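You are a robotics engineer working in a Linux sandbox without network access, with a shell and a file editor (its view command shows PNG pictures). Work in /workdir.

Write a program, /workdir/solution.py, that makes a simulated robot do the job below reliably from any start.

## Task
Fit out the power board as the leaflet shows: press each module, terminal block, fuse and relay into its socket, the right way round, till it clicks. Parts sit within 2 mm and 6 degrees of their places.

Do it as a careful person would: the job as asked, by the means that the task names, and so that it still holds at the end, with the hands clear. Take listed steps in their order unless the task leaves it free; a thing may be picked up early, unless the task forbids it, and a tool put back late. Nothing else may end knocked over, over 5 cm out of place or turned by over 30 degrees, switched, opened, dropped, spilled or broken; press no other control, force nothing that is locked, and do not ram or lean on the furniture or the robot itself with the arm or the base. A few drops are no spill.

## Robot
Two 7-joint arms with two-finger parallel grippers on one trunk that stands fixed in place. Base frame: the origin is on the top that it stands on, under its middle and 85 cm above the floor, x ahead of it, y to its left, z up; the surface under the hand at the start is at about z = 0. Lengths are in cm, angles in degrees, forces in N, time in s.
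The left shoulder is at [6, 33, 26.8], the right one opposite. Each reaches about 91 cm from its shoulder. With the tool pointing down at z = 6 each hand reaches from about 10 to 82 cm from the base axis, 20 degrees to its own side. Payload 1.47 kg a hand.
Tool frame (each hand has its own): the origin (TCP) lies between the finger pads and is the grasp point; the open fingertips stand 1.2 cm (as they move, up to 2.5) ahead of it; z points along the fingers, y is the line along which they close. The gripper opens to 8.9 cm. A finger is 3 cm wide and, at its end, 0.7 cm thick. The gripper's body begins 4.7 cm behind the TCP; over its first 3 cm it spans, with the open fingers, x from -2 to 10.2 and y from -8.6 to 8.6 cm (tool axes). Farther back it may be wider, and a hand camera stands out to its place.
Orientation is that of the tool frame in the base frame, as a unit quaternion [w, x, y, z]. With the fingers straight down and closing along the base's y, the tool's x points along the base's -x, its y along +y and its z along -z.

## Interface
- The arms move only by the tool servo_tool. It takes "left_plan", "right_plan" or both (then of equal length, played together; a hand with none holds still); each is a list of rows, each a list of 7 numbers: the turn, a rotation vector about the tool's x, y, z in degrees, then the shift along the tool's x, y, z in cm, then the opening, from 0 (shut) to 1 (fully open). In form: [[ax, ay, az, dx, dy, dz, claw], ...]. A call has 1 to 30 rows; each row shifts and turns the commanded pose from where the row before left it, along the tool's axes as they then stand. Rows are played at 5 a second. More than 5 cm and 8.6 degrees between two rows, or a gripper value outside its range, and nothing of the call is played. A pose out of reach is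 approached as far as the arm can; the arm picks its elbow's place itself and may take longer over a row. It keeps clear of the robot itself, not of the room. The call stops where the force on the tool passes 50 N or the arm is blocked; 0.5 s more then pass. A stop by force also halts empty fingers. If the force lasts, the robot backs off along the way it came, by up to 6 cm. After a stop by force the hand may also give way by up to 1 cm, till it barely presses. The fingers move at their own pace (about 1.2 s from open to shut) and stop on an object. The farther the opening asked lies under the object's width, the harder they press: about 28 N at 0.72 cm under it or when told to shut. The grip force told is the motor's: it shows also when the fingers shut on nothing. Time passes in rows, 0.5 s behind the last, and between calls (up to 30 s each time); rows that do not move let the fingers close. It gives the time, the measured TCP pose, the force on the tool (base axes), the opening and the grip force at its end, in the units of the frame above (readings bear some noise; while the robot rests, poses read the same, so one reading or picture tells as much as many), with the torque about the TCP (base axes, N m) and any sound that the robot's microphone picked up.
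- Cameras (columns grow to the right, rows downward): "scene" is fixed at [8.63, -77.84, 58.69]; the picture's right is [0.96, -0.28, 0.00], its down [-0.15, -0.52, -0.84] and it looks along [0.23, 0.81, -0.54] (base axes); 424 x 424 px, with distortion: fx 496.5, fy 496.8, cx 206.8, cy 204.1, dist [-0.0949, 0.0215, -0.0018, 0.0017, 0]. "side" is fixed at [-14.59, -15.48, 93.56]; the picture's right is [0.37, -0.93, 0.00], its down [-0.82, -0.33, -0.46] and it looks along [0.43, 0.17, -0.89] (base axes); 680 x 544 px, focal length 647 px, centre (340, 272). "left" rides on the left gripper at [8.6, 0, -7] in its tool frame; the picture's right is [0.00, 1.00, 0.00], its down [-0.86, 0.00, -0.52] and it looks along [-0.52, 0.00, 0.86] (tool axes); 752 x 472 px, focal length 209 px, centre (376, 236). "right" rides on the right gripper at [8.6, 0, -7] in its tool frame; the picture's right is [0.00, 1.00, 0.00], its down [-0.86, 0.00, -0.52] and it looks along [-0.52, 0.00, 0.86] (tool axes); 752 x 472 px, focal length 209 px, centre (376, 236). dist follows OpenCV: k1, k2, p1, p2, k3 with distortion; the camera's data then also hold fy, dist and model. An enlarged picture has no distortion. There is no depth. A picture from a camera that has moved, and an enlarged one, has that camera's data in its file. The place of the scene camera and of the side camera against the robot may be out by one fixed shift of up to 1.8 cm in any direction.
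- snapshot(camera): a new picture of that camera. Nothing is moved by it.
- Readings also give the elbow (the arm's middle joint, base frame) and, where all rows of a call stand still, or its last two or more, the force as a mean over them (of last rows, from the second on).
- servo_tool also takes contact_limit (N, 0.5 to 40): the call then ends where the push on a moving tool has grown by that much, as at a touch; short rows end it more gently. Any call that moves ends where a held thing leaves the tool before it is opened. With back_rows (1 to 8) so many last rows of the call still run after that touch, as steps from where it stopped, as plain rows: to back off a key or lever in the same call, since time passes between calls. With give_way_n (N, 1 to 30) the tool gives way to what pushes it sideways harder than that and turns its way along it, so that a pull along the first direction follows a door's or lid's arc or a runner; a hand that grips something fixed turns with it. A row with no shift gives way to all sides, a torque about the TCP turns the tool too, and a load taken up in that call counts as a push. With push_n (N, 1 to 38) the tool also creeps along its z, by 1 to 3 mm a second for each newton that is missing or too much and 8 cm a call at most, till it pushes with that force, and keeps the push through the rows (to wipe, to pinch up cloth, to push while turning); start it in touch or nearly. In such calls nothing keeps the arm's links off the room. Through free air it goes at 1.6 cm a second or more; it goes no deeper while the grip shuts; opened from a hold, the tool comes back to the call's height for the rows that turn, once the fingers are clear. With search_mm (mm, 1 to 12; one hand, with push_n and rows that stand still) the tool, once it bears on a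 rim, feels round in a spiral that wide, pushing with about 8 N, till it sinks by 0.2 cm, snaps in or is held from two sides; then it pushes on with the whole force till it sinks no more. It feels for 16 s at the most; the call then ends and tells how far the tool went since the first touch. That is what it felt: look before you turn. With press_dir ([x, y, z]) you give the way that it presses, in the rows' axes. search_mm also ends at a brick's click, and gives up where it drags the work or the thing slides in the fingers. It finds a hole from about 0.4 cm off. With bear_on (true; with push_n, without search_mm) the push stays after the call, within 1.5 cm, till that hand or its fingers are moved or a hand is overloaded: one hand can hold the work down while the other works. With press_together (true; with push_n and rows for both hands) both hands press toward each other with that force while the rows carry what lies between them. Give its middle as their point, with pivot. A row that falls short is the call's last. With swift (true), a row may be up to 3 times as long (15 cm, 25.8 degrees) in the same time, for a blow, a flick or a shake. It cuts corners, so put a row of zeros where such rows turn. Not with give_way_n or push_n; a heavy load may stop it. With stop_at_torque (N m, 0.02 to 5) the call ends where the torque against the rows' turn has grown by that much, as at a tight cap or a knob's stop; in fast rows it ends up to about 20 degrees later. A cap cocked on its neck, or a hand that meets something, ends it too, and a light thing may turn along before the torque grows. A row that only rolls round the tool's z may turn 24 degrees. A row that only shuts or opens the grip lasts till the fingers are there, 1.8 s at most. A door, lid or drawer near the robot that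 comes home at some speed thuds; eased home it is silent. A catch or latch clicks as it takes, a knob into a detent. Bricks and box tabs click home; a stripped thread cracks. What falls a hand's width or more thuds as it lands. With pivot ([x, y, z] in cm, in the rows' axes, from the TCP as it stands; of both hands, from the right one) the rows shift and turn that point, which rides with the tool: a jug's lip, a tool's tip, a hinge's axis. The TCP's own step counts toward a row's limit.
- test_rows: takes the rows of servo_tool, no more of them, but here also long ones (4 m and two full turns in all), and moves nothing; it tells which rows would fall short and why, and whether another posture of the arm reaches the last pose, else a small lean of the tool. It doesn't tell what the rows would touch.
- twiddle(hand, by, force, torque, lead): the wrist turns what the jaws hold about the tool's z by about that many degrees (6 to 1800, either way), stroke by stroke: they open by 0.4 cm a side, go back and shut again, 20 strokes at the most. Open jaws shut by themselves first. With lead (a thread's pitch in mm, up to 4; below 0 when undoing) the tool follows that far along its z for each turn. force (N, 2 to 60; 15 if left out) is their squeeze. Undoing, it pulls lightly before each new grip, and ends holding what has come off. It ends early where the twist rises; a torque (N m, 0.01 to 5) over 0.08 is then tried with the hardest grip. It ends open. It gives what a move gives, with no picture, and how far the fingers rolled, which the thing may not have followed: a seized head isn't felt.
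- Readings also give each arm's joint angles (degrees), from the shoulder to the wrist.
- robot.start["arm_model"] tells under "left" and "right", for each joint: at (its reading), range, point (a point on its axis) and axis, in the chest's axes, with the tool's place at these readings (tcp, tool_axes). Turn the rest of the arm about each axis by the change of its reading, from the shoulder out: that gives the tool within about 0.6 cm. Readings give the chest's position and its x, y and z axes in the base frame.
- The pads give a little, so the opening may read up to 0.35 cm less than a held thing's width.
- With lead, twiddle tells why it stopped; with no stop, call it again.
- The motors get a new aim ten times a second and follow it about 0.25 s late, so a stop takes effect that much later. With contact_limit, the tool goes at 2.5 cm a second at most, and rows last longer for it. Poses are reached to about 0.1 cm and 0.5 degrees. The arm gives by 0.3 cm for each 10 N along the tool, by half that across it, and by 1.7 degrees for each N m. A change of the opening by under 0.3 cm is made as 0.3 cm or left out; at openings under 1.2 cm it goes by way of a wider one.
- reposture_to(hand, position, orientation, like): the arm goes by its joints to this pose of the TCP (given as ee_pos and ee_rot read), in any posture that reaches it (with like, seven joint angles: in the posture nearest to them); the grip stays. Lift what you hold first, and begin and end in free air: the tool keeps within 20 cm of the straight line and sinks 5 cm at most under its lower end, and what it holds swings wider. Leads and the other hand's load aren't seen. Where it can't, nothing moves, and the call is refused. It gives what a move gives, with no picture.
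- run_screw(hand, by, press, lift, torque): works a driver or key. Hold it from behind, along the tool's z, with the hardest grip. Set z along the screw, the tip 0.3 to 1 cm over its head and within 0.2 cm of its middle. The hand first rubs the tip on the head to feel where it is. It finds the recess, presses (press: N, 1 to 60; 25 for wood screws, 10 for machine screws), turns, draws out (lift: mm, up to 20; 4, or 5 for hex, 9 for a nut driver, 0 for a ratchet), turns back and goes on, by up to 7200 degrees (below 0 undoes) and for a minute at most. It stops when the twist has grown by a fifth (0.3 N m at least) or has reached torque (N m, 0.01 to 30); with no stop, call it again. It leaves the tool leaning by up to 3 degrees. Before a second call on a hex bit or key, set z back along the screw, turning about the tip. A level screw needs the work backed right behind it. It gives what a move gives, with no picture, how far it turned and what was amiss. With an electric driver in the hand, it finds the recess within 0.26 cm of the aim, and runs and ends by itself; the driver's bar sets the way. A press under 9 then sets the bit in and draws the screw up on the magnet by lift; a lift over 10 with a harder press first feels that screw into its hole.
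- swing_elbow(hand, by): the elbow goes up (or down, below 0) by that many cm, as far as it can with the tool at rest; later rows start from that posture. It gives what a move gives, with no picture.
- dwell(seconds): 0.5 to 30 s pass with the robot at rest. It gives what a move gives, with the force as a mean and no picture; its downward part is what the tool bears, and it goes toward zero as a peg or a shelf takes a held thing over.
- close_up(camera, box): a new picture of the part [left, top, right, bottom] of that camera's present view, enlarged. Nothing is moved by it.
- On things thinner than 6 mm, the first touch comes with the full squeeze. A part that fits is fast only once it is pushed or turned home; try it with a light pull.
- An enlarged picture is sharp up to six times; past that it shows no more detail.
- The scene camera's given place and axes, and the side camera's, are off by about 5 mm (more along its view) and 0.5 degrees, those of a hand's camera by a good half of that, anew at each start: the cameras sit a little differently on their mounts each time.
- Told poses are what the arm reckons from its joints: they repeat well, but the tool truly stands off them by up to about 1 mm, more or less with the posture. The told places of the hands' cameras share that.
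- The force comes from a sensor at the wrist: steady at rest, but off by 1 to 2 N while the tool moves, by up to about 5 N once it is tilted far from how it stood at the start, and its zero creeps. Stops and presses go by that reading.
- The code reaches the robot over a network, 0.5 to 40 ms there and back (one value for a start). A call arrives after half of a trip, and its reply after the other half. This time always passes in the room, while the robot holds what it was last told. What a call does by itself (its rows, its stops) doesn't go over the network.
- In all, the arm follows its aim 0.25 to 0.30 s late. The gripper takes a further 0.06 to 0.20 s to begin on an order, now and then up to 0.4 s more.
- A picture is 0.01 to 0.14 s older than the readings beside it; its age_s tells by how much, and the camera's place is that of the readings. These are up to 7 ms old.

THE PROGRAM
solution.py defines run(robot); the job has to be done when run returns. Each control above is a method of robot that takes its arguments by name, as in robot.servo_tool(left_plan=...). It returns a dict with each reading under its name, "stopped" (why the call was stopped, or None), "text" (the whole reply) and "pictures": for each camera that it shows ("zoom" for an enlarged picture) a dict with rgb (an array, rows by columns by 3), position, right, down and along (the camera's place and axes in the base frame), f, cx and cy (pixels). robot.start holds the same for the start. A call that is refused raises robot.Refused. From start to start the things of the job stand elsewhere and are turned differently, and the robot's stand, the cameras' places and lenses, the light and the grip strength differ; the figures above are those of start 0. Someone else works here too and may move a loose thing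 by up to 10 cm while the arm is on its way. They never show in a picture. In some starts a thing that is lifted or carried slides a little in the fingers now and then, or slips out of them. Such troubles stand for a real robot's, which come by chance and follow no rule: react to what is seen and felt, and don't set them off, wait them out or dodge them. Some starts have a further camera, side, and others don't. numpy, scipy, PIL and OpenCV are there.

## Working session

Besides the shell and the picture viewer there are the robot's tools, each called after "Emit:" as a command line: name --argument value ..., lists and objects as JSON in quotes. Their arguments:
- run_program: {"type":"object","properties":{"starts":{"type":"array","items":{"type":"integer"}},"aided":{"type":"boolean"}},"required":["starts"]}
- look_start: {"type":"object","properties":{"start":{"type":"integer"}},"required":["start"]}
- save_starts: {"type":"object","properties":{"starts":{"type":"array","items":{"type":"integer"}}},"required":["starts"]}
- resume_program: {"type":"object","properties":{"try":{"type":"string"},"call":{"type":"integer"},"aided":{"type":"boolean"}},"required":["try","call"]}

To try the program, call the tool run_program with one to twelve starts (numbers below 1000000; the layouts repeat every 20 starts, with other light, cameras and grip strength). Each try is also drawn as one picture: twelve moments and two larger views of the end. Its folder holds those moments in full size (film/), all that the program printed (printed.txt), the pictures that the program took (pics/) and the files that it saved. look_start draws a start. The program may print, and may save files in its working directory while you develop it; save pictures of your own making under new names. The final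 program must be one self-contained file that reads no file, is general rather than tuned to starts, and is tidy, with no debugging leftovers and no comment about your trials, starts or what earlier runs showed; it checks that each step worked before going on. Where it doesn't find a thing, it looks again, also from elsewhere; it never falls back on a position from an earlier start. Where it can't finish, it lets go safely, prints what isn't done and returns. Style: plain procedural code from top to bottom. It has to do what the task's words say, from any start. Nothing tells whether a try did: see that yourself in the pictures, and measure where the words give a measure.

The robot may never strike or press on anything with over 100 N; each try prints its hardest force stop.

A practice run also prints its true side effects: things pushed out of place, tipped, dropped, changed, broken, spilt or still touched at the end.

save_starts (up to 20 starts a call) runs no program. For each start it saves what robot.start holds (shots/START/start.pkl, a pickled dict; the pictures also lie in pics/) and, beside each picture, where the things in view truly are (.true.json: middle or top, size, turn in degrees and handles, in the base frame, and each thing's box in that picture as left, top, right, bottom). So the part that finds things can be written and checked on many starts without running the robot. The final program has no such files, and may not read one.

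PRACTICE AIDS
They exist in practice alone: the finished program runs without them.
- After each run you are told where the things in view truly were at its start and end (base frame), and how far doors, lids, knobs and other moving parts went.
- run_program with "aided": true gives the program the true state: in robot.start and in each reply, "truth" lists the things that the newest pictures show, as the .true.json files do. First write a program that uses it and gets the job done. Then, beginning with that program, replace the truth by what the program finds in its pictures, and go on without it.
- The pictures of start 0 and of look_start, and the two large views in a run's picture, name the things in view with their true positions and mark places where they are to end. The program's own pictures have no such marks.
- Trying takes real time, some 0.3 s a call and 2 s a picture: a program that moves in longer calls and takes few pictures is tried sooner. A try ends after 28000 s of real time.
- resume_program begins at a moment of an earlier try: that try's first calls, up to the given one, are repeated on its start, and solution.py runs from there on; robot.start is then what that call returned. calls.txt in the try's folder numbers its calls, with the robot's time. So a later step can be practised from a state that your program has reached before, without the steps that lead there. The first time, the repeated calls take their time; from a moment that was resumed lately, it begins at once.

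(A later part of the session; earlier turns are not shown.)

Emit:
run_program --starts '[210,211,212,213,214,215,216,217,218,219]'

```text
start 210: the program ran to its end; ended at 796 s after 621 calls; force stops 0; side effects: none; picture: runs/039_start210/film.png
truly, at the start (base frame, cm): plug-in relay middle [34.0, 19.2, 2.7], turned -125.0 degrees; plug-in relay middle [31.4, 11.4, 2.7], turned 0.0 degrees; red blade fuse middle [26.1, 11.3, 1.1], turned -37.0 degrees; blue blade fuse middle [17.8, 9.1, 0.9], turned -87.0 degrees; yellow blade fuse middle [19.2, 19.5, 1.1], turned 120.0 degrees; small terminal block middle [19.2, -33.6, 1.0], turned -14.0 degrees; large terminal block middle [21.7, -15.2, 1.9], turned 83.0 degrees; driver module middle [33.9, -32.0, 1.0], turned 112.0 degrees; controller module middle [28.9, -18.6, 1.6], turned 33.0 degrees; power board leaflet middle [47.8, -3.0, 13.3], turned -90.0 degrees; nuts drawer middle [66.9, -14.9, 30.7], slid to 0.0 (shut 0.0, open 11.8); proto drawer middle [66.8, -17.9, 35.0], slid to 0.0 (shut 0.0, open 11.8); bolts drawer middle [66.9, -8.9, 30.7], slid to 0.0 (shut 0.0, open 11.8); battery box middle [62.4, -17.1, 16.3], turned -91.0 degrees; motors drawer middle [66.9, -20.9, 30.7], slid to 0.0 (shut 0.0, open 11.8); fifth-lowest-row seventh-from-left drawer middle [66.9, -14.9, 26.2], slid to 0.0 (shut 0.0, open 11.8)
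truly, at the end (base frame, cm): plug-in relay middle [31.3, -1.4, 4.1], turned -90.0 degrees; plug-in relay middle [31.3, 3.6, 4.1], turned -90.0 degrees; red blade fuse middle [27.1, 4.1, 3.2], turned 90.0 degrees; blue blade fuse middle [27.1, 0.8, 3.3], turned 90.0 degrees; yellow blade fuse middle [27.1, -2.4, 3.3], turned -90.0 degrees; small terminal block middle [23.5, 2.6, 3.2], turned -90.0 degrees; large terminal block middle [23.5, -4.2, 3.2], turned -90.0 degrees; driver module middle [31.1, -6.0, 3.3], turned -90.0 degrees; controller module middle [29.3, -10.2, 3.0], turned -90.0 degrees; alcohol dispenser dish middle [25.0, 75.0, 10.0], slid to -0.0 (shut 0.0, open 0.7); servo horn middle [29.9, 42.8, 7.1], turned to -0.0 degrees (shut -92.0, open 92.0); practice board middle [27.0, 54.0, 0.8], turned -86.0 degrees; servo angle dial middle [24.1, 43.8, 3.9], turned to -0.0 degrees (shut -90.0, open 90.0); three-way terminal block middle [32.8, 56.5, 0.7], turned -62.0 degrees; jumper wire middle [26.9, 62.9, 0.2], turned -15.0 degrees; jumper wire middle [22.8, 60.2, 0.2], turned -55.0 degrees
truly, parts that move: nuts drawer slides from 0 (shut) to 118 (open) mm: 0 at the start, 0 to 0 on the way, 0 at the end; proto drawer slides from 0 (shut) to 118 (open) mm: 0 at the start, 0 to 0 on the way, 0 at the end; bolts drawer slides from 0 (shut) to 118 (open) mm: 0 at the start, 0 to 0 on the way, 0 at the end; motors drawer slides from 0 (shut) to 118 (open) mm: 0 at the start, 0 to 0 on the way, 0 at the end; fifth-lowest-row seventh-from-left drawer slides from 0 (shut) to 118 (open) mm: 0 at the start, 0 to 0 on the way, 0 at the end; boards drawer slides from 0 (shut) to 118 (open) mm: 0 at the start, 0 to 0 on the way, 0 at the end; relays drawer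 slides from 0 (shut) to 118 (open) mm: 0 at the start, 0 to 0 on the way, 0 at the end; terminals drawer slides from 0 (shut) to 118 (open) mm: 0 at the start, 0 to 0 on the way, 0 at the end
All parts are in their sockets.

start 211: the program ran to its end; ended at 1078 s after 798 calls; force stops 0; side effects: none; picture: runs/039_start211/film.png
truly, at the start (base frame, cm): plug-in relay middle [33.3, 32.2, 1.8], turned 90.0 degrees; plug-in relay middle [23.7, 15.5, 2.7], turned 99.0 degrees; red blade fuse middle [20.1, 19.3, 1.1], turned -177.0 degrees; blue blade fuse middle [15.7, 14.1, 1.1], turned -5.0 degrees; yellow blade fuse middle [17.5, 28.9, 0.2], turned 62.0 degrees; small terminal block middle [20.2, -18.6, 1.9], turned 172.0 degrees; large terminal block middle [15.9, -12.2, 1.9], turned -118.0 degrees; driver module middle [31.0, -22.6, 1.9], turned -34.0 degrees; controller module middle [26.2, -12.8, 1.6], turned -96.0 degrees; power board leaflet middle [42.8, 2.0, 13.3], turned -90.0 degrees; long socket strip middle [57.1, -1.2, 15.5], turned -99.0 degrees; fifth-lowest-row fifth-from-left drawer middle [61.9, 2.0, 26.2], slid to 0.0 (shut 0.0, open 11.8); fifth-lowest-row sixth-from-left drawer middle [61.9, -4.0, 26.2], slid to 0.0 (shut 0.0, open 11.8); servos drawer middle [61.9, 2.0, 30.7], slid to 0.0 (shut 0.0, open 11.8); fourth-lowest-row fifth-from-left drawer middle [61.9, 2.0, 21.7], slid to 0.0 (shut 0.0, open 11.8); bolts drawer middle [61.9, -4.0, 30.7], slid to 0.0 (shut 0.0, open 11.8)
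truly, at the end (base frame, cm): plug-in relay middle [26.3, 3.6, 4.1], turned -90.0 degrees; plug-in relay middle [26.3, 8.6, 4.1], turned -90.0 degrees; red blade fuse middle [22.1, 9.0, 3.2], turned 90.0 degrees; blue blade fuse middle [22.1, 5.8, 3.3], turned -90.0 degrees; yellow blade fuse middle [22.1, 2.6, 3.3], turned -90.0 degrees; small terminal block middle [18.5, 7.6, 3.2], turned -90.0 degrees; large terminal block middle [18.5, 0.8, 3.2], turned -90.0 degrees; driver module middle [26.1, -1.0, 3.3], turned -90.0 degrees; controller module middle [24.3, -5.2, 3.0], turned -90.0 degrees; servo horn middle [24.9, 47.8, 7.1], turned to -0.0 degrees (shut -92.0, open 92.0); servo angle dial middle [19.1, 48.8, 3.9], turned to -0.0 degrees (shut -90.0, open 90.0); practice board middle [22.0, 59.0, 0.8], turned -86.0 degrees; three-way terminal block middle [27.8, 61.5, 0.7], turned -62.0 degrees; battery pack middle [24.1, 41.2, 4.6], turned -90.0 degrees; servo tester switch middle [18.7, 44.4, 3.2], turned to -12.0 degrees (shut -12.0, open 12.0); servo tester middle [21.5, 45.0, 3.5], turned -90.0 degrees
truly, parts that move: fifth-lowest-row fifth-from-left drawer slides from 0 (shut) to 118 (open) mm: 0 at the start, 0 to 0 on the way, 0 at the end; fifth-lowest-row sixth-from-left drawer slides from 0 (shut) to 118 (open) mm: 0 at the start, 0 to 0 on the way, 0 at the end; servos drawer slides from 0 (shut) to 118 (open) mm: 0 at the start, 0 to 0 on the way, 0 at the end; fourth-lowest-row fifth-from-left drawer slides from 0 (shut) to 118 (open) mm: 0 at the start, 0 to 0 on the way, 0 at the end; bolts drawer slides from 0 (shut) to 118 (open) mm: 0 at the start, 0 to 0 on the way, 0 at the end; batteries drawer slides from 0 (shut) to 118 (open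) mm: 0 at the start, 0 to 0 on the way, 0 at the end; servo horn turns from -92 (shut) to 92 (open) degrees: -0 at the start, -0 to -0 on the way, -0 at the end; soldering station switch turns from -12 (shut) to 12 (open) degrees: -12 at the start, -12 to -12 on the way, -12 at the end
Setback with the controller module: the controller module is no longer squarely between the fingers
Setback with the small terminal block: the small terminal block is no longer where it was
All parts are in their sockets.

start 212: the program ran to its end; ended at 972 s after 739 calls; force stops 0; side effects: none; picture: runs/039_start212/film.png
truly, at the start (base frame, cm): plug-in relay middle [34.7, 23.6, 2.7], turned 172.0 degrees; plug-in relay middle [29.6, 18.6, 2.7], turned 178.0 degrees; red blade fuse middle [18.3, 18.4, 0.8], turned -1.0 degrees; blue blade fuse middle [17.5, 14.3, 0.2], turned 116.0 degrees; yellow blade fuse middle [23.3, 31.7, 0.2], turned 105.0 degrees; small terminal block middle [23.7, -25.7, 0.8], turned 34.0 degrees; large terminal block middle [20.7, -14.8, 1.9], turned -68.0 degrees; driver module middle [34.4, -16.7, 1.9], turned -129.0 degrees; controller module middle [31.2, -12.8, 1.6], turned -96.0 degrees; breadboard middle [62.0, 2.0, 21.8], turned -90.0 degrees; thick tied wire coil middle [62.1, -10.2, 21.9], turned -60.0 degrees; bolts drawer middle [66.9, -4.0, 30.7], slid to 0.0 (shut 0.0, open 11.8); batteries drawer middle [66.8, -1.0, 35.0], slid to 0.0 (shut 0.0, open 11.8); servos drawer middle [66.9, 2.0, 30.7], slid to 0.0 (shut 0.0, open 11.8); fifth-lowest-row sixth-from-left drawer middle [66.9, -4.0, 26.2], slid to 0.0 (shut 0.0, open 11.8); nuts drawer middle [66.9, -9.9, 30.7], slid to 0.0 (shut 0.0, open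 11.8)
truly, at the end (base frame, cm): plug-in relay middle [31.2, 3.6, 4.1], turned -90.0 degrees; plug-in relay middle [31.3, 8.6, 4.1], turned -90.0 degrees; red blade fuse middle [27.1, 9.0, 3.2], turned 90.0 degrees; blue blade fuse middle [27.1, 5.8, 3.3], turned -90.0 degrees; yellow blade fuse middle [27.0, 2.6, 3.3], turned 90.0 degrees; small terminal block middle [23.5, 7.6, 3.2], turned -90.0 degrees; large terminal block middle [23.4, 0.8, 3.2], turned -90.0 degrees; driver module middle [31.1, -1.0, 3.3], turned -90.0 degrees; controller module middle [29.2, -5.2, 3.0], turned -90.0 degrees; servo horn middle [29.9, 47.8, 7.1], turned to -0.0 degrees (shut -92.0, open 92.0); servo angle dial middle [24.1, 48.8, 3.9], turned to -0.0 degrees (shut -90.0, open 90.0); practice board middle [27.0, 59.0, 0.8], turned -86.0 degrees; alcohol dispenser dish middle [25.0, 80.0, 10.0], slid to -0.0 (shut 0.0, open 0.7); three-way terminal block middle [32.8, 61.5, 0.7], turned -62.0 degrees; servo tester switch middle [23.7, 44.4, 3.2], turned to -12.0 degrees (shut -12.0, open 12.0); battery pack middle [29.1, 41.2, 4.6], turned -90.0 degrees
truly, parts that move: bolts drawer slides from 0 (shut) to 118 (open) mm: 0 at the start, 0 to 0 on the way, 0 at the end; batteries drawer slides from 0 (shut) to 118 (open) mm: 0 at the start, 0 to 0 on the way, 0 at the end; servos drawer slides from 0 (shut) to 118 (open) mm: 0 at the start, 0 to 0 on the way, 0 at the end; fifth-lowest-row sixth-from-left drawer slides from 0 (shut) to 118 (open) mm: 0 at the start, 0 to 0 on the way, 0 at the end; nuts drawer slides from 0 (shut) to 118 (open) mm: 0 at the start, 0 to 0 on the way, 0 at the end; servo horn turns from -92 (shut) to 92 (open) degrees: -0 at the start,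 -0 to -0 on the way, -0 at the end; servo angle dial turns from -90 (shut) to 90 (open) degrees: -0 at the start, -0 to -0 on the way, -0 at the end; alcohol dispenser dish slides from 0 (shut) to 7 (open) mm: -0 at the start, -0 to -0 on the way, -0 at the end
Setback with the yellow blade fuse: the yellow blade fuse did not come squarely between the fingers
Setback with the yellow blade fuse: the yellow blade fuse is no longer where it was
All parts are in their sockets.

start 213: the program ran to its end; ended at 995 s after 800 calls; force stops 0; side effects: none; picture: runs/039_start213/film.png
truly, at the start (base frame, cm): plug-in relay middle [24.6, 19.5, 1.8], turned 168.0 degrees; plug-in relay middle [32.1, 2.4, 2.7], turned 177.0 degrees; red blade fuse middle [23.0, 4.8, 2.2], turned -90.0 degrees; blue blade fuse middle [23.0, 0.6, 2.2], turned -90.0 degrees; yellow blade fuse middle [18.8, 14.9, 0.2], turned -151.0 degrees; small terminal block middle [15.7, -33.0, 0.8], turned -68.0 degrees; large terminal block middle [15.6, -16.3, 0.8], turned 90.0 degrees; driver module middle [34.5, -32.1, 1.9], turned -162.0 degrees; controller module middle [27.0, -26.8, 1.6], turned 31.0 degrees; proto drawer middle [66.8, -27.9, 35.0], slid to 0.0 (shut 0.0, open 11.8); nuts drawer middle [66.8, -24.9, 30.7], slid to 0.0 (shut 0.0, open 11.8); motors drawer middle [66.8, -30.9, 30.7], slid to 0.0 (shut 0.0, open 11.8); fifth-lowest-row far-right drawer middle [66.4, -30.9, 26.2], slid to 0.4 (shut 0.0, open 11.8); relays drawer middle [66.9, 10.8, 30.7], slid to 0.0 (shut 0.0, open 11.8); power board leaflet middle [47.8, -13.0, 13.3], turned -90.0 degrees; fifth-lowest-row seventh-from-left drawer middle [66.8, -24.9, 26.2], slid to 0.0 (shut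 0.0, open 11.8)
truly, at the end (base frame, cm): plug-in relay middle [31.3, -11.5, 4.1], turned -90.0 degrees; plug-in relay middle [31.3, -6.5, 4.1], turned -90.0 degrees; red blade fuse middle [27.1, -6.1, 3.3], turned -90.0 degrees; blue blade fuse middle [27.1, -9.3, 3.2], turned -90.0 degrees; yellow blade fuse middle [27.1, -12.5, 3.2], turned 90.0 degrees; small terminal block middle [23.5, -7.5, 3.2], turned -90.0 degrees; large terminal block middle [23.5, -14.3, 3.2], turned -90.0 degrees; driver module middle [31.1, -16.1, 3.3], turned -90.0 degrees; controller module middle [29.3, -20.3, 3.0], turned -90.0 degrees; alcohol dispenser dish middle [25.0, 65.0, 10.0], slid to -0.0 (shut 0.0, open 0.7); alcohol dispenser middle [25.0, 65.0, 4.4], turned -90.0 degrees; jumper wire middle [26.9, 52.9, 0.2], turned -15.0 degrees; jumper wire middle [22.9, 50.1, 0.2], turned -55.0 degrees; three-way terminal block middle [32.8, 46.5, 0.7], turned -62.0 degrees; practice board middle [27.0, 44.0, 0.8], turned -86.0 degrees; servo horn middle [29.9, 32.8, 7.1], turned to -0.0 degrees (shut -92.0, open 92.0)
truly, parts that move: proto drawer slides from 0 (shut) to 118 (open) mm: 0 at the start, 0 to 0 on the way, 0 at the end; nuts drawer slides from 0 (shut) to 118 (open) mm: 0 at the start, 0 to 0 on the way, 0 at the end; motors drawer slides from 0 (shut) to 118 (open) mm: 0 at the start, 0 to 0 on the way, 0 at the end; fifth-lowest-row far-right drawer slides from 0 (shut) to 118 (open) mm: 4 at the start, 4 to 4 on the way, 4 at the end; relays drawer slides from 0 (shut) to 118 (open) mm: 0 at the start, 0 to 0 on the way, 0 at the end; fifth-lowest-row seventh-from-left drawer slides from 0 (shut) to 118 (open) mm: 0 at the start, 0 to 0 on the way, 0 at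 the end; boards drawer slides from 0 (shut) to 118 (open) mm: 0 at the start, 0 to 0 on the way, 0 at the end; fifth-lowest-row far-left drawer slides from 0 (shut) to 118 (open) mm: 0 at the start, 0 to 0 on the way, 0 at the end
Setback with the driver module: the driver module did not go home
All parts are in their sockets.

start 214: the program ran to its end; ended at 961 s after 743 calls; force stops 0; side effects: none; picture: runs/039_start214/film.png
truly, at the start (base frame, cm): plug-in relay middle [29.4, 20.9, 2.7], turned 19.0 degrees; plug-in relay middle [31.4, 11.4, 2.7], turned 0.0 degrees; red blade fuse middle [20.7, 17.0, 1.1], turned 89.0 degrees; blue blade fuse middle [17.0, 13.5, 0.2], turned -62.0 degrees; yellow blade fuse middle [24.7, 24.4, 0.2], turned -25.0 degrees; small terminal block middle [17.5, -19.9, 1.0], turned -53.0 degrees; large terminal block middle [25.5, -15.6, 1.9], turned 3.0 degrees; driver module middle [24.8, -30.6, 1.0], turned -127.0 degrees; controller module middle [30.8, -16.3, 1.6], turned 5.0 degrees; micro servo middle [62.4, 20.9, 21.1], turned -55.0 degrees; fifth-lowest-row far-left drawer middle [66.9, 20.8, 26.2], slid to 0.0 (shut 0.0, open 11.8); relays drawer middle [66.9, 20.8, 30.7], slid to 0.0 (shut 0.0, open 11.8); fourth-lowest-row far-left drawer middle [66.9, 20.8, 21.7], slid to 0.0 (shut 0.0, open 11.8); breadboard middle [61.9, -3.0, 21.8], turned -90.0 degrees; soldering station cord middle [56.3, 38.4, 1.6]; power board leaflet middle [47.8, -3.0, 13.3], turned -90.0 degrees
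truly, at the end (base frame, cm): plug-in relay middle [31.3, 3.6, 4.1], turned -90.0 degrees; plug-in relay middle [31.2, -1.4, 4.1], turned -90.0 degrees; red blade fuse middle [27.1, 4.0, 3.3], turned 90.0 degrees; blue blade fuse middle [27.1, 0.8, 3.3], turned 90.0 degrees; yellow blade fuse middle [27.1, -2.4, 3.2], turned 90.0 degrees; small terminal block middle [23.5, 2.6, 3.2], turned -90.0 degrees; large terminal block middle [23.5, -4.2, 3.2], turned -90.0 degrees; driver module middle [31.1, -6.0, 3.3], turned -90.0 degrees; controller module middle [29.3, -10.2, 3.0], turned -90.0 degrees; servo horn middle [29.9, 42.8, 7.1], turned to -0.0 degrees (shut -92.0, open 92.0); practice board middle [27.0, 54.0, 0.8], turned -86.0 degrees; three-way terminal block middle [32.8, 56.5, 0.7], turned -62.0 degrees; servo angle dial middle [24.1, 43.8, 3.9], turned to -0.0 degrees (shut -90.0, open 90.0); servo tester switch middle [23.7, 39.4, 3.2], turned to -12.0 degrees (shut -12.0, open 12.0); servo tester middle [26.5, 40.0, 3.5], turned -90.0 degrees; battery pack middle [29.1, 36.2, 4.6], turned -90.0 degrees
truly, parts that move: fifth-lowest-row far-left drawer slides from 0 (shut) to 118 (open) mm: 0 at the start, 0 to 0 on the way, 0 at the end; relays drawer slides from 0 (shut) to 118 (open) mm: 0 at the start, 0 to 0 on the way, 0 at the end; fourth-lowest-row far-left drawer slides from 0 (shut) to 118 (open) mm: 0 at the start, 0 to 0 on the way, 0 at the end; boards drawer slides from 0 (shut) to 118 (open) mm: 0 at the start, 0 to 0 on the way, 0 at the end; servo horn turns from -92 (shut) to 92 (open) degrees: -0 at the start, -0 to -0 on the way, -0 at the end; servo angle dial turns from -90 (shut) to 90 (open) degrees: -0 at the start, -0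 to -0 on the way, -0 at the end; servo tester switch turns from -12 (shut) to 12 (open) degrees: -12 at the start, -12 to -12 on the way, -12 at the end; sweep button slides from 0 (shut) to 3 (open) mm: -0 at the start, -0 to -0 on the way, -0 at the end
Setback with the yellow blade fuse: the left arm was stopped on its way: the yellow blade fuse has left the fingers
All parts are in their sockets.

start 215: the program ran to its end; ended at 858 s after 674 calls; force stops 0; side effects: none; picture: runs/039_start215/film.png
truly, at the start (base frame, cm): plug-in relay middle [34.8, 27.8, 1.8], turned 93.0 degrees; plug-in relay middle [30.0, 12.1, 2.7], turned 41.0 degrees; red blade fuse middle [16.0, 12.9, 0.2], turned -26.0 degrees; blue blade fuse middle [23.0, 10.6, 2.2], turned -90.0 degrees; yellow blade fuse middle [17.4, 17.0, 0.2], turned -180.0 degrees; small terminal block middle [22.5, -27.3, 1.9], turned 87.0 degrees; large terminal block middle [22.2, -20.4, 1.9], turned 27.0 degrees; driver module middle [28.6, -22.9, 1.9], turned -163.0 degrees; controller module middle [34.4, -18.0, 1.6], turned -175.0 degrees; long relay middle [62.9, 14.9, 26.3], turned -82.0 degrees; relays drawer middle [66.9, 20.8, 30.7], slid to 0.0 (shut 0.0, open 11.8); boards drawer middle [66.8, 17.9, 35.0], slid to 0.0 (shut 0.0, open 11.8); terminals drawer middle [66.9, 14.9, 30.7], slid to 0.0 (shut 0.0, open 11.8); fifth-lowest-row far-left drawer middle [66.9, 20.8, 26.2], slid to 0.0 (shut 0.0, open 11.8); small capacitor middle [67.0, 20.8, 26.1], turned -90.0 degrees; fifth-lowest-row second-from-left drawer middle [66.9, 14.9, 26.2], slid to 0.0 (shut 0.0, open 11.8)
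truly, at the end (base frame, cm): plug-in relay middle [31.3, 3.6, 4.1], turned -90.0 degrees; plug-in relay middle [31.3, -1.4, 4.1], turned -90.0 degrees; red blade fuse middle [27.1, 4.0, 3.3], turned 90.0 degrees; blue blade fuse middle [27.1, 0.8, 3.2], turned -90.0 degrees; yellow blade fuse middle [27.1, -2.4, 3.2], turned -90.0 degrees; small terminal block middle [23.5, 2.6, 3.2], turned -90.0 degrees; large terminal block middle [23.5, -4.2, 3.2], turned -90.0 degrees; driver module middle [31.1, -6.0, 3.3], turned -90.0 degrees; controller module middle [29.3, -10.2, 3.0], turned -90.0 degrees; alcohol dispenser dish middle [25.0, 75.0, 10.0], slid to -0.0 (shut 0.0, open 0.7); servo horn middle [29.9, 42.8, 7.1], turned to -0.0 degrees (shut -92.0, open 92.0); practice board middle [27.0, 54.0, 0.8], turned -86.0 degrees; servo angle dial middle [24.1, 43.8, 3.9], turned to -0.0 degrees (shut -90.0, open 90.0); three-way terminal block middle [32.8, 56.5, 0.7], turned -62.0 degrees; jumper wire middle [27.0, 62.9, 0.2], turned -15.0 degrees; jumper wire middle [22.9, 60.1, 0.2], turned -55.0 degrees
truly, parts that move: relays drawer slides from 0 (shut) to 118 (open) mm: 0 at the start, 0 to 0 on the way, 0 at the end; boards drawer slides from 0 (shut) to 118 (open) mm: 0 at the start, 0 to 0 on the way, 0 at the end; terminals drawer slides from 0 (shut) to 118 (open) mm: 0 at the start, 0 to 0 on the way, 0 at the end; fifth-lowest-row far-left drawer slides from 0 (shut) to 118 (open) mm: 0 at the start, 0 to 0 on the way, 0 at the end; fifth-lowest-row second-from-left drawer slides from 0 (shut) to 118 (open) mm: 0 at the start, 0 to 0 on the way, 0 at the end; servo horn turns from -92 (shut) to 92 (open) degrees: -0 at the start, -0 to -0 on the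 way, -0 at the end; sweep button slides from 0 (shut) to 3 (open) mm: -0 at the start, -0 to -0 on the way, -0 at the end; servo angle dial turns from -90 (shut) to 90 (open) degrees: -0 at the start, -0 to -0 on the way, -0 at the end
Setback with the yellow blade fuse: the fingers met something on their way to the yellow blade fuse
All parts are in their sockets.

start 216: the program ran to its end; ended at 1016 s after 771 calls; force stops 0; side effects: none; picture: runs/039_start216/film.png
truly, at the start (base frame, cm): plug-in relay middle [31.4, 18.2, 2.7], turned -98.0 degrees; plug-in relay middle [34.1, 12.9, 2.7], turned -80.0 degrees; red blade fuse middle [19.7, 11.2, 1.8], turned 82.0 degrees; blue blade fuse middle [17.9, 10.4, 0.6], turned -104.0 degrees; yellow blade fuse middle [11.1, 24.2, 0.2], turned 37.0 degrees; small terminal block middle [19.6, -35.3, 1.0], turned 9.0 degrees; large terminal block middle [20.9, -18.8, 1.9], turned 161.0 degrees; driver module middle [32.1, -23.1, 1.9], turned -169.0 degrees; controller module middle [28.7, -17.4, 1.6], turned -32.0 degrees; micro servo middle [62.4, 20.9, 21.1], turned -55.0 degrees; long relay middle [62.9, 14.9, 26.3], turned -82.0 degrees; power board leaflet middle [47.8, -3.0, 13.3], turned -90.0 degrees; batteries drawer middle [66.8, -6.0, 35.0], slid to 0.0 (shut 0.0, open 11.8); relays drawer middle [66.9, 20.8, 30.7], slid to 0.0 (shut 0.0, open 11.8); bolts drawer middle [66.9, -9.0, 30.7], slid to 0.0 (shut 0.0, open 11.8); boards drawer middle [66.8, 17.9, 35.0], slid to 0.0 (shut 0.0, open 11.8)
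truly, at the end (base frame, cm): plug-in relay middle [31.3, -1.4, 4.1], turned -90.0 degrees; plug-in relay middle [31.3, 3.6, 4.1], turned -90.0 degrees; red blade fuse middle [27.1, 4.0, 3.3], turned 90.0 degrees; blue blade fuse middle [27.1, 0.8, 3.3], turned -90.0 degrees; yellow blade fuse middle [27.1, -2.4, 3.3], turned 90.0 degrees; small terminal block middle [23.5, 2.6, 3.2], turned -90.0 degrees; large terminal block middle [23.5, -4.2, 3.2], turned -90.0 degrees; driver module middle [31.1, -6.0, 3.3], turned -90.0 degrees; controller module middle [29.3, -10.2, 3.1], turned -90.0 degrees; servo horn middle [29.9, 42.8, 7.1], turned to -0.0 degrees (shut -92.0, open 92.0); practice board middle [27.0, 54.0, 0.8], turned -86.0 degrees; servo angle dial middle [24.1, 43.8, 3.9], turned to -0.0 degrees (shut -90.0, open 90.0); three-way terminal block middle [32.8, 56.5, 0.7], turned -62.0 degrees; jumper wire middle [27.0, 62.9, 0.2], turned -15.0 degrees; jumper wire middle [22.9, 60.1, 0.2], turned -55.0 degrees; alcohol dispenser middle [25.0, 75.0, 4.4], turned -90.0 degrees
truly, parts that move: batteries drawer slides from 0 (shut) to 118 (open) mm: 0 at the start, 0 to 0 on the way, 0 at the end; relays drawer slides from 0 (shut) to 118 (open) mm: 0 at the start, 0 to 0 on the way, 0 at the end; bolts drawer slides from 0 (shut) to 118 (open) mm: 0 at the start, 0 to 0 on the way, 0 at the end; boards drawer slides from 0 (shut) to 118 (open) mm: 0 at the start, 0 to 0 on the way, 0 at the end; fifth-lowest-row far-left drawer slides from 0 (shut) to 118 (open) mm: 0 at the start, 0 to 0 on the way, 0 at the end; terminals drawer slides from 0 (shut) to 118 (open) mm: 0 at the start, 0 to 0 on the way, 0 at the end; servo horn turns from -92 (shut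) to 92 (open) degrees: -0 at the start, -0 to -0 on the way, -0 at the end; sweep button slides from 0 (shut) to 3 (open) mm: -0 at the start, -0 to -0 on the way, -0 at the end
Setback with the driver module: the left arm was stopped on its way: the driver module has left the fingers
Setback with the large terminal block: the left arm was stopped on its way: the large terminal block has left the fingers
All parts are in their sockets.

start 217: the program ran to its end; ended at 823 s after 639 calls; force stops 0; side effects: none; picture: runs/039_start217/film.png
truly, at the start (base frame, cm): plug-in relay middle [32.1, 10.5, 2.7], turned 88.0 degrees; plug-in relay middle [33.4, 0.5, 2.7], turned -155.0 degrees; red blade fuse middle [23.0, 4.8, 2.2], turned -90.0 degrees; blue blade fuse middle [18.4, -2.9, 0.9], turned -91.0 degrees; yellow blade fuse middle [22.2, 17.4, 0.2], turned -158.0 degrees; small terminal block middle [21.3, -36.0, 1.9], turned -174.0 degrees; large terminal block middle [13.6, -27.2, 1.0], turned -164.0 degrees; driver module middle [27.0, -35.0, 1.9], turned -76.0 degrees; controller module middle [34.0, -26.6, 1.6], turned 19.0 degrees; long relay middle [62.9, 4.9, 26.3], turned -82.0 degrees; nuts drawer middle [66.8, -24.9, 30.7], slid to 0.0 (shut 0.0, open 11.8); bolts drawer middle [66.8, -19.0, 30.7], slid to 0.0 (shut 0.0, open 11.8); batteries drawer middle [66.8, -16.0, 35.0], slid to 0.0 (shut 0.0, open 11.8); fifth-lowest-row seventh-from-left drawer middle [66.8, -24.9, 26.2], slid to 0.0 (shut 0.0, open 11.8); power board leaflet middle [48.1, -13.9, 13.3], turned -90.0 degrees; fifth-lowest-row sixth-from-left drawer middle [66.8, -19.0, 26.2], slid to 0.0 (shut 0.0, open 11.8)
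truly, at the end (base frame, cm): plug-in relay middle [31.3, -6.5, 4.1], turned -90.0 degrees; plug-in relay middle [31.2, -11.5, 4.1], turned -90.0 degrees; red blade fuse middle [27.1, -6.1, 3.2], turned -90.0 degrees; blue blade fuse middle [27.1, -9.3, 3.3], turned 90.0 degrees; yellow blade fuse middle [27.0, -12.5, 3.3], turned -90.0 degrees; small terminal block middle [23.5, -7.4, 3.2], turned -90.0 degrees; large terminal block middle [23.4, -14.2, 3.2], turned -90.0 degrees; driver module middle [31.0, -16.1, 3.3], turned -90.0 degrees; controller module middle [29.2, -20.3, 3.1], turned -90.0 degrees; alcohol dispenser dish middle [25.0, 65.0, 10.0], slid to -0.0 (shut 0.0, open 0.7); alcohol dispenser middle [25.0, 65.0, 4.4], turned -90.0 degrees; jumper wire middle [26.9, 52.9, 0.2], turned -15.0 degrees; jumper wire middle [22.9, 50.1, 0.2], turned -55.0 degrees; practice board middle [27.0, 44.0, 0.8], turned -86.0 degrees; three-way terminal block middle [32.8, 46.5, 0.7], turned -62.0 degrees; servo horn middle [29.9, 32.8, 7.1], turned to -0.0 degrees (shut -92.0, open 92.0)
truly, parts that move: nuts drawer slides from 0 (shut) to 118 (open) mm: 0 at the start, 0 to 0 on the way, 0 at the end; bolts drawer slides from 0 (shut) to 118 (open) mm: 0 at the start, 0 to 0 on the way, 0 at the end; batteries drawer slides from 0 (shut) to 118 (open) mm: 0 at the start, 0 to 0 on the way, 0 at the end; fifth-lowest-row seventh-from-left drawer slides from 0 (shut) to 118 (open) mm: 0 at the start, 0 to 0 on the way, 0 at the end; fifth-lowest-row sixth-from-left drawer slides from 0 (shut) to 118 (open) mm: 0 at the start, 0 to 0 on the way, 0 at the end; terminals drawer slides from 0 (shut) to 118 (open) mm: 0 at the start, 0 to 0 on the way, 0 at the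 end; boards drawer slides from 0 (shut) to 118 (open) mm: 0 at the start, 0 to 0 on the way, 0 at the end; fifth-lowest-row second-from-left drawer slides from 0 (shut) to 118 (open) mm: 0 at the start, 0 to 0 on the way, 0 at the end
Setback with the driver module: the driver module is no longer where it was
All parts are in their sockets.

start 218: the program ran to its end; ended at 848 s after 653 calls; force stops 0; side effects: none; picture: runs/039_start218/film.png
truly, at the start (base frame, cm): plug-in relay middle [24.6, 20.5, 1.8], turned 17.0 degrees; plug-in relay middle [28.7, 5.9, 2.7], turned 61.0 degrees; red blade fuse middle [21.0, 8.8, 1.1], turned 107.0 degrees; blue blade fuse middle [14.2, 4.5, 1.1], turned -157.0 degrees; yellow blade fuse middle [16.3, 18.0, 0.2], turned -178.0 degrees; small terminal block middle [19.1, -26.1, 1.9], turned 156.0 degrees; large terminal block middle [14.6, -24.3, 1.9], turned 53.0 degrees; driver module middle [25.1, -38.3, 1.0], turned 167.0 degrees; controller module middle [22.9, -20.7, 1.6], turned -107.0 degrees; micro servo middle [60.8, 15.8, 21.1], turned -98.0 degrees; potentiometer middle [61.0, 10.3, 21.7], turned -90.0 degrees; fifth-lowest-row second-from-left drawer middle [61.9, 9.9, 26.2], slid to 0.0 (shut 0.0, open 11.8); fifth-lowest-row far-left drawer middle [61.9, 15.8, 26.2], slid to 0.0 (shut 0.0, open 11.8); fourth-lowest-row second-from-left drawer middle [61.9, 9.9, 21.7], slid to 0.0 (shut 0.0, open 11.8); fourth-lowest-row far-left drawer middle [61.9, 15.8, 21.7], slid to 0.0 (shut 0.0, open 11.8); terminals drawer middle [61.9, 9.9, 30.7], slid to 0.0 (shut 0.0, open 11.8)
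truly, at the end (base frame, cm): plug-in relay middle [26.3, -1.4, 4.1], turned -90.0 degrees; plug-in relay middle [26.3, -6.4, 4.1], turned -90.0 degrees; red blade fuse middle [22.1, -1.1, 3.3], turned -90.0 degrees; blue blade fuse middle [22.1, -4.3, 3.3], turned 90.0 degrees; yellow blade fuse middle [22.1, -7.4, 3.2], turned -90.0 degrees; small terminal block middle [18.5, -2.4, 3.2], turned -90.0 degrees; large terminal block middle [18.5, -9.2, 3.2], turned -90.0 degrees; driver module middle [26.1, -11.0, 3.3], turned -90.0 degrees; controller module middle [24.3, -15.2, 3.0], turned -90.0 degrees; three-way terminal block middle [27.8, 51.5, 0.7], turned -62.0 degrees; servo horn middle [24.9, 37.8, 7.1], turned to -0.0 degrees (shut -92.0, open 92.0); practice board middle [22.0, 49.0, 0.8], turned -86.0 degrees; servo angle dial middle [19.1, 38.8, 3.9], turned to -0.0 degrees (shut -90.0, open 90.0); temperature dial middle [56.1, 58.5, 8.1], turned to -60.0 degrees (shut -120.0, open 120.0); servo tester middle [21.5, 35.0, 3.5], turned -90.0 degrees; soldering station switch middle [56.1, 53.0, 7.4], turned to -12.0 degrees (shut -12.0, open 12.0)
truly, parts that move: fifth-lowest-row second-from-left drawer slides from 0 (shut) to 118 (open) mm: 0 at the start, 0 to 0 on the way, 0 at the end; fifth-lowest-row far-left drawer slides from 0 (shut) to 118 (open) mm: 0 at the start, 0 to 0 on the way, 0 at the end; fourth-lowest-row second-from-left drawer slides from 0 (shut) to 118 (open) mm: 0 at the start, 0 to 0 on the way, 0 at the end; fourth-lowest-row far-left drawer slides from 0 (shut) to 118 (open) mm: 0 at the start, 0 to 0 on the way, 0 at the end; terminals drawer slides from 0 (shut) to 118 (open) mm: 0 at the start, 0 to 0 on the way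, 0 at the end; relays drawer slides from 0 (shut) to 118 (open) mm: 0 at the start, 0 to 0 on the way, 0 at the end; boards drawer slides from 0 (shut) to 118 (open) mm: 0 at the start, 0 to 0 on the way, 0 at the end; nuts drawer slides from 0 (shut) to 118 (open) mm: 0 at the start, 0 to 0 on the way, 0 at the end
All parts are in their sockets.

start 219: the program ran to its end; ended at 948 s after 725 calls; force stops 0; side effects: none; picture: runs/039_start219/film.png
truly, at the start (base frame, cm): plug-in relay middle [26.4, 20.2, 1.4], turned 165.0 degrees; plug-in relay middle [26.4, 6.4, 2.7], turned 0.0 degrees; red blade fuse middle [12.9, 10.4, 0.6], turned 90.0 degrees; blue blade fuse middle [20.1, 7.4, 1.1], turned 57.0 degrees; yellow blade fuse middle [21.4, 20.2, 0.2], turned -57.0 degrees; small terminal block middle [19.5, -37.9, 1.0], turned -139.0 degrees; large terminal block middle [19.7, -24.1, 1.9], turned 164.0 degrees; driver module middle [24.7, -27.1, 1.9], turned 37.0 degrees; controller module middle [26.2, -22.8, 1.6], turned -96.0 degrees; fifth-lowest-row seventh-from-left drawer middle [61.8, -19.9, 26.2], slid to 0.0 (shut 0.0, open 11.8); nuts drawer middle [61.8, -19.9, 30.7], slid to 0.0 (shut 0.0, open 11.8); fifth-lowest-row far-right drawer middle [61.4, -25.9, 26.2], slid to 0.4 (shut 0.0, open 11.8); fourth-lowest-row seventh-from-left drawer middle [61.8, -19.9, 21.7], slid to 0.0 (shut 0.0, open 11.8); fifth-lowest-row sixth-from-left drawer middle [61.9, -14.0, 26.2], slid to 0.0 (shut 0.0, open 11.8); bolts drawer middle [61.9, -14.0, 30.7], slid to 0.0 (shut 0.0, open 11.8); motors drawer middle [61.8, -25.9, 30.7], slid to 0.0 (shut 0.0, open 11.8)
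truly, at the end (base frame, cm): plug-in relay middle [26.2, -1.5, 4.1], turned -90.0 degrees; plug-in relay middle [26.2, -6.5, 4.1], turned -90.0 degrees; red blade fuse middle [22.0, -1.1, 3.3], turned -90.0 degrees; blue blade fuse middle [22.0, -4.3, 3.3], turned -90.0 degrees; yellow blade fuse middle [22.0, -7.5, 3.3], turned -90.0 degrees; small terminal block middle [18.4, -2.5, 3.2], turned -90.0 degrees; large terminal block middle [18.4, -9.3, 3.2], turned -90.0 degrees; driver module middle [26.0, -11.1, 3.3], turned -90.0 degrees; controller module middle [24.3, -15.3, 3.0], turned -90.0 degrees; alcohol dispenser middle [20.0, 70.0, 4.4], turned -90.0 degrees; three-way terminal block middle [27.8, 51.5, 0.7], turned -62.0 degrees; jumper wire middle [22.0, 57.9, 0.2], turned -15.0 degrees; servo horn middle [24.9, 37.8, 7.1], turned to -0.0 degrees (shut -92.0, open 92.0); practice board middle [22.0, 49.0, 0.8], turned -86.0 degrees; jumper wire middle [17.9, 55.1, 0.2], turned -55.0 degrees; servo angle dial middle [19.1, 38.8, 3.9], turned to -0.0 degrees (shut -90.0, open 90.0)
truly, parts that move: fifth-lowest-row seventh-from-left drawer slides from 0 (shut) to 118 (open) mm: 0 at the start, 0 to 0 on the way, -0 at the end; nuts drawer slides from 0 (shut) to 118 (open) mm: 0 at the start, 0 to 0 on the way, 0 at the end; fifth-lowest-row far-right drawer slides from 0 (shut) to 118 (open) mm: 4 at the start, 4 to 4 on the way, 4 at the end; fourth-lowest-row seventh-from-left drawer slides from 0 (shut) to 118 (open) mm: 0 at the start, 0 to 0 on the way, -0 at the end; fifth-lowest-row sixth-from-left drawer slides from 0 (shut) to 118 (open) mm: 0 at the start, 0 to 0 on the way, 0 at the end; bolts drawer slides from 0 (shut) to 118 (open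) mm: 0 at the start, 0 to 0 on the way, 0 at the end; motors drawer slides from 0 (shut) to 118 (open) mm: 0 at the start, 0 to 0 on the way, 0 at the end; proto drawer slides from 0 (shut) to 118 (open) mm: 0 at the start, 0 to 0 on the way, 0 at the end
Setback with the driver module: the left arm was stopped on its way: the driver module has left the fingers
Setback with the blue blade fuse: the right hand did not get where it was sent: stopped in row 5 (right hand): the force on the tool changed by as much as was asked; the commanded pose now lies on the row's line, as far along as the tool got
All parts are in their sockets.
```

```bash
cd /workdir && md5sum solution.py && wc -l solution.py && ls runs | tail -15 && ls runs/039_start210 2>/dev/null
```

```text
9764ea8601e0d702ecded82b2d43aa4f  solution.py
2425 solution.py
037_start207
037_start208
037_start209
038_start203
038_start207
039_start210
039_start211
039_start212
039_start213
039_start214
039_start215
039_start216
039_start217
039_start218
039_start219
calls.txt
film
film.png
pics
printed.txt
solution.py
```

View /workdir/runs/039_start216/film.png

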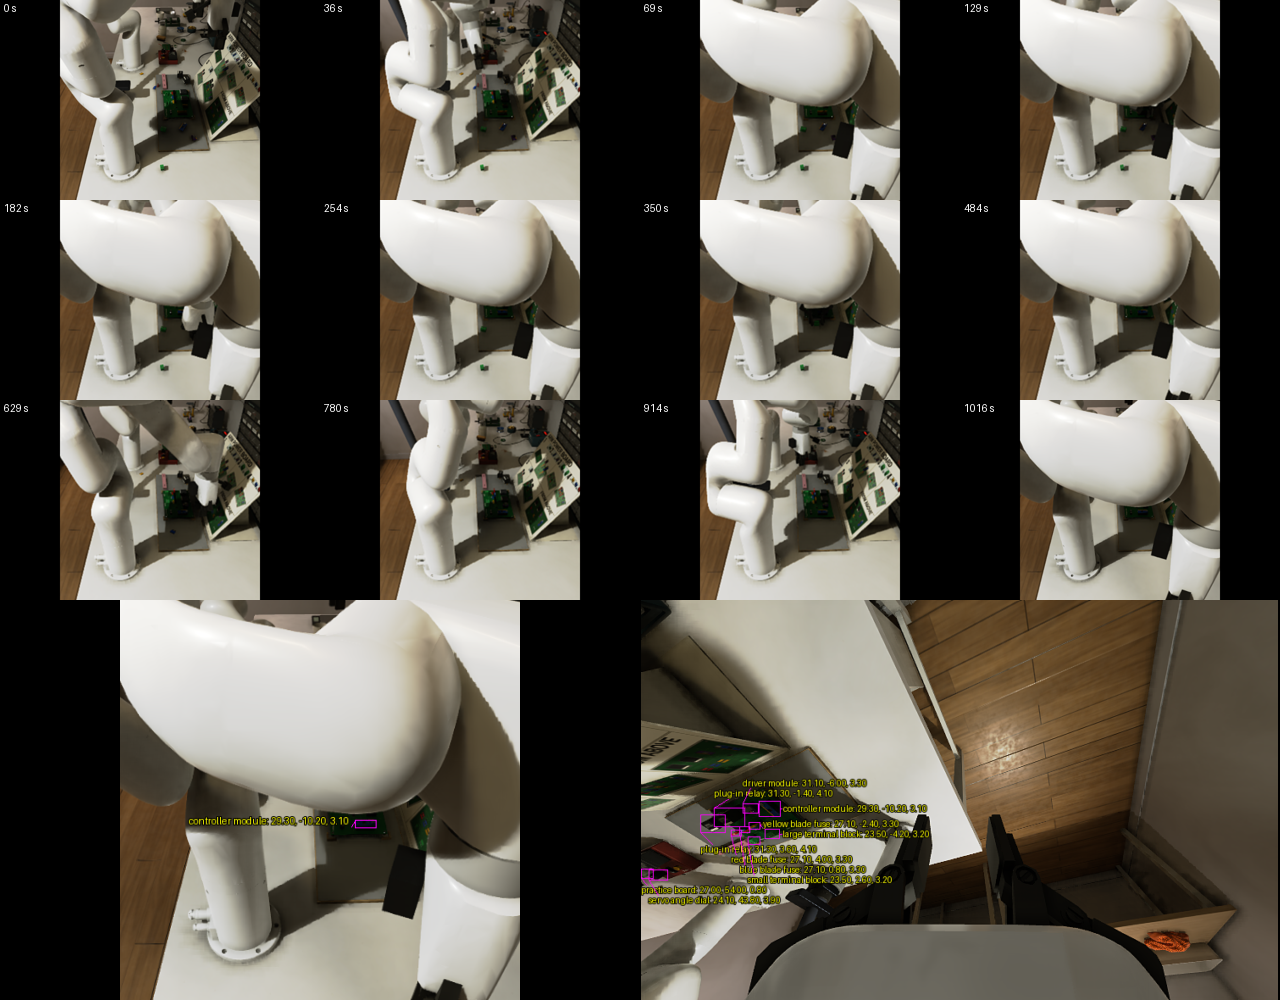

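```bash
cd /workdir && for s in 210 211 212 213 214 215 216 217 218 219; do echo "== $s $(cmp -s solution.py runs/039_start$s/solution.py && echo same)"; cat runs/039_start$s/printed.txt | tail -12; done; grep -nE "open\(|truth|pickle|imwrite|\.save\(" solution.py | head
```

```text
== 210 same
All parts are in their sockets.
== 211 same
Setback with the controller module: the controller module is no longer squarely between the fingers
Setback with the small terminal block: the small terminal block is no longer where it was
All parts are in their sockets.
== 212 same
Setback with the yellow blade fuse: the yellow blade fuse did not come squarely between the fingers
Setback with the yellow blade fuse: the yellow blade fuse is no longer where it was
All parts are in their sockets.
== 213 same
Setback with the driver module: the driver module did not go home
All parts are in their sockets.
== 214 same
Setback with the yellow blade fuse: the left arm was stopped on its way: the yellow blade fuse has left the fingers
All parts are in their sockets.
== 215 same
Setback with the yellow blade fuse: the fingers met something on their way to the yellow blade fuse
All parts are in their sockets.
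== 216 same
Setback with the driver module: the left arm was stopped on its way: the driver module has left the fingers
Setback with the large terminal block: the left arm was stopped on its way: the large terminal block has left the fingers
All parts are in their sockets.
== 217 same
Setback with the driver module: the driver module is no longer where it was
All parts are in their sockets.
== 218 same
All parts are in their sockets.
== 219 same
Setback with the driver module: the left arm was stopped on its way: the driver module has left the fingers
Setback with the blue blade fuse: the right hand did not get where it was sent: stopped in row 5 (right hand): the force on the tool changed by as much as was asked; the commanded pose now lies on the row's line, as far along as the tool got
All parts are in their sockets.
```

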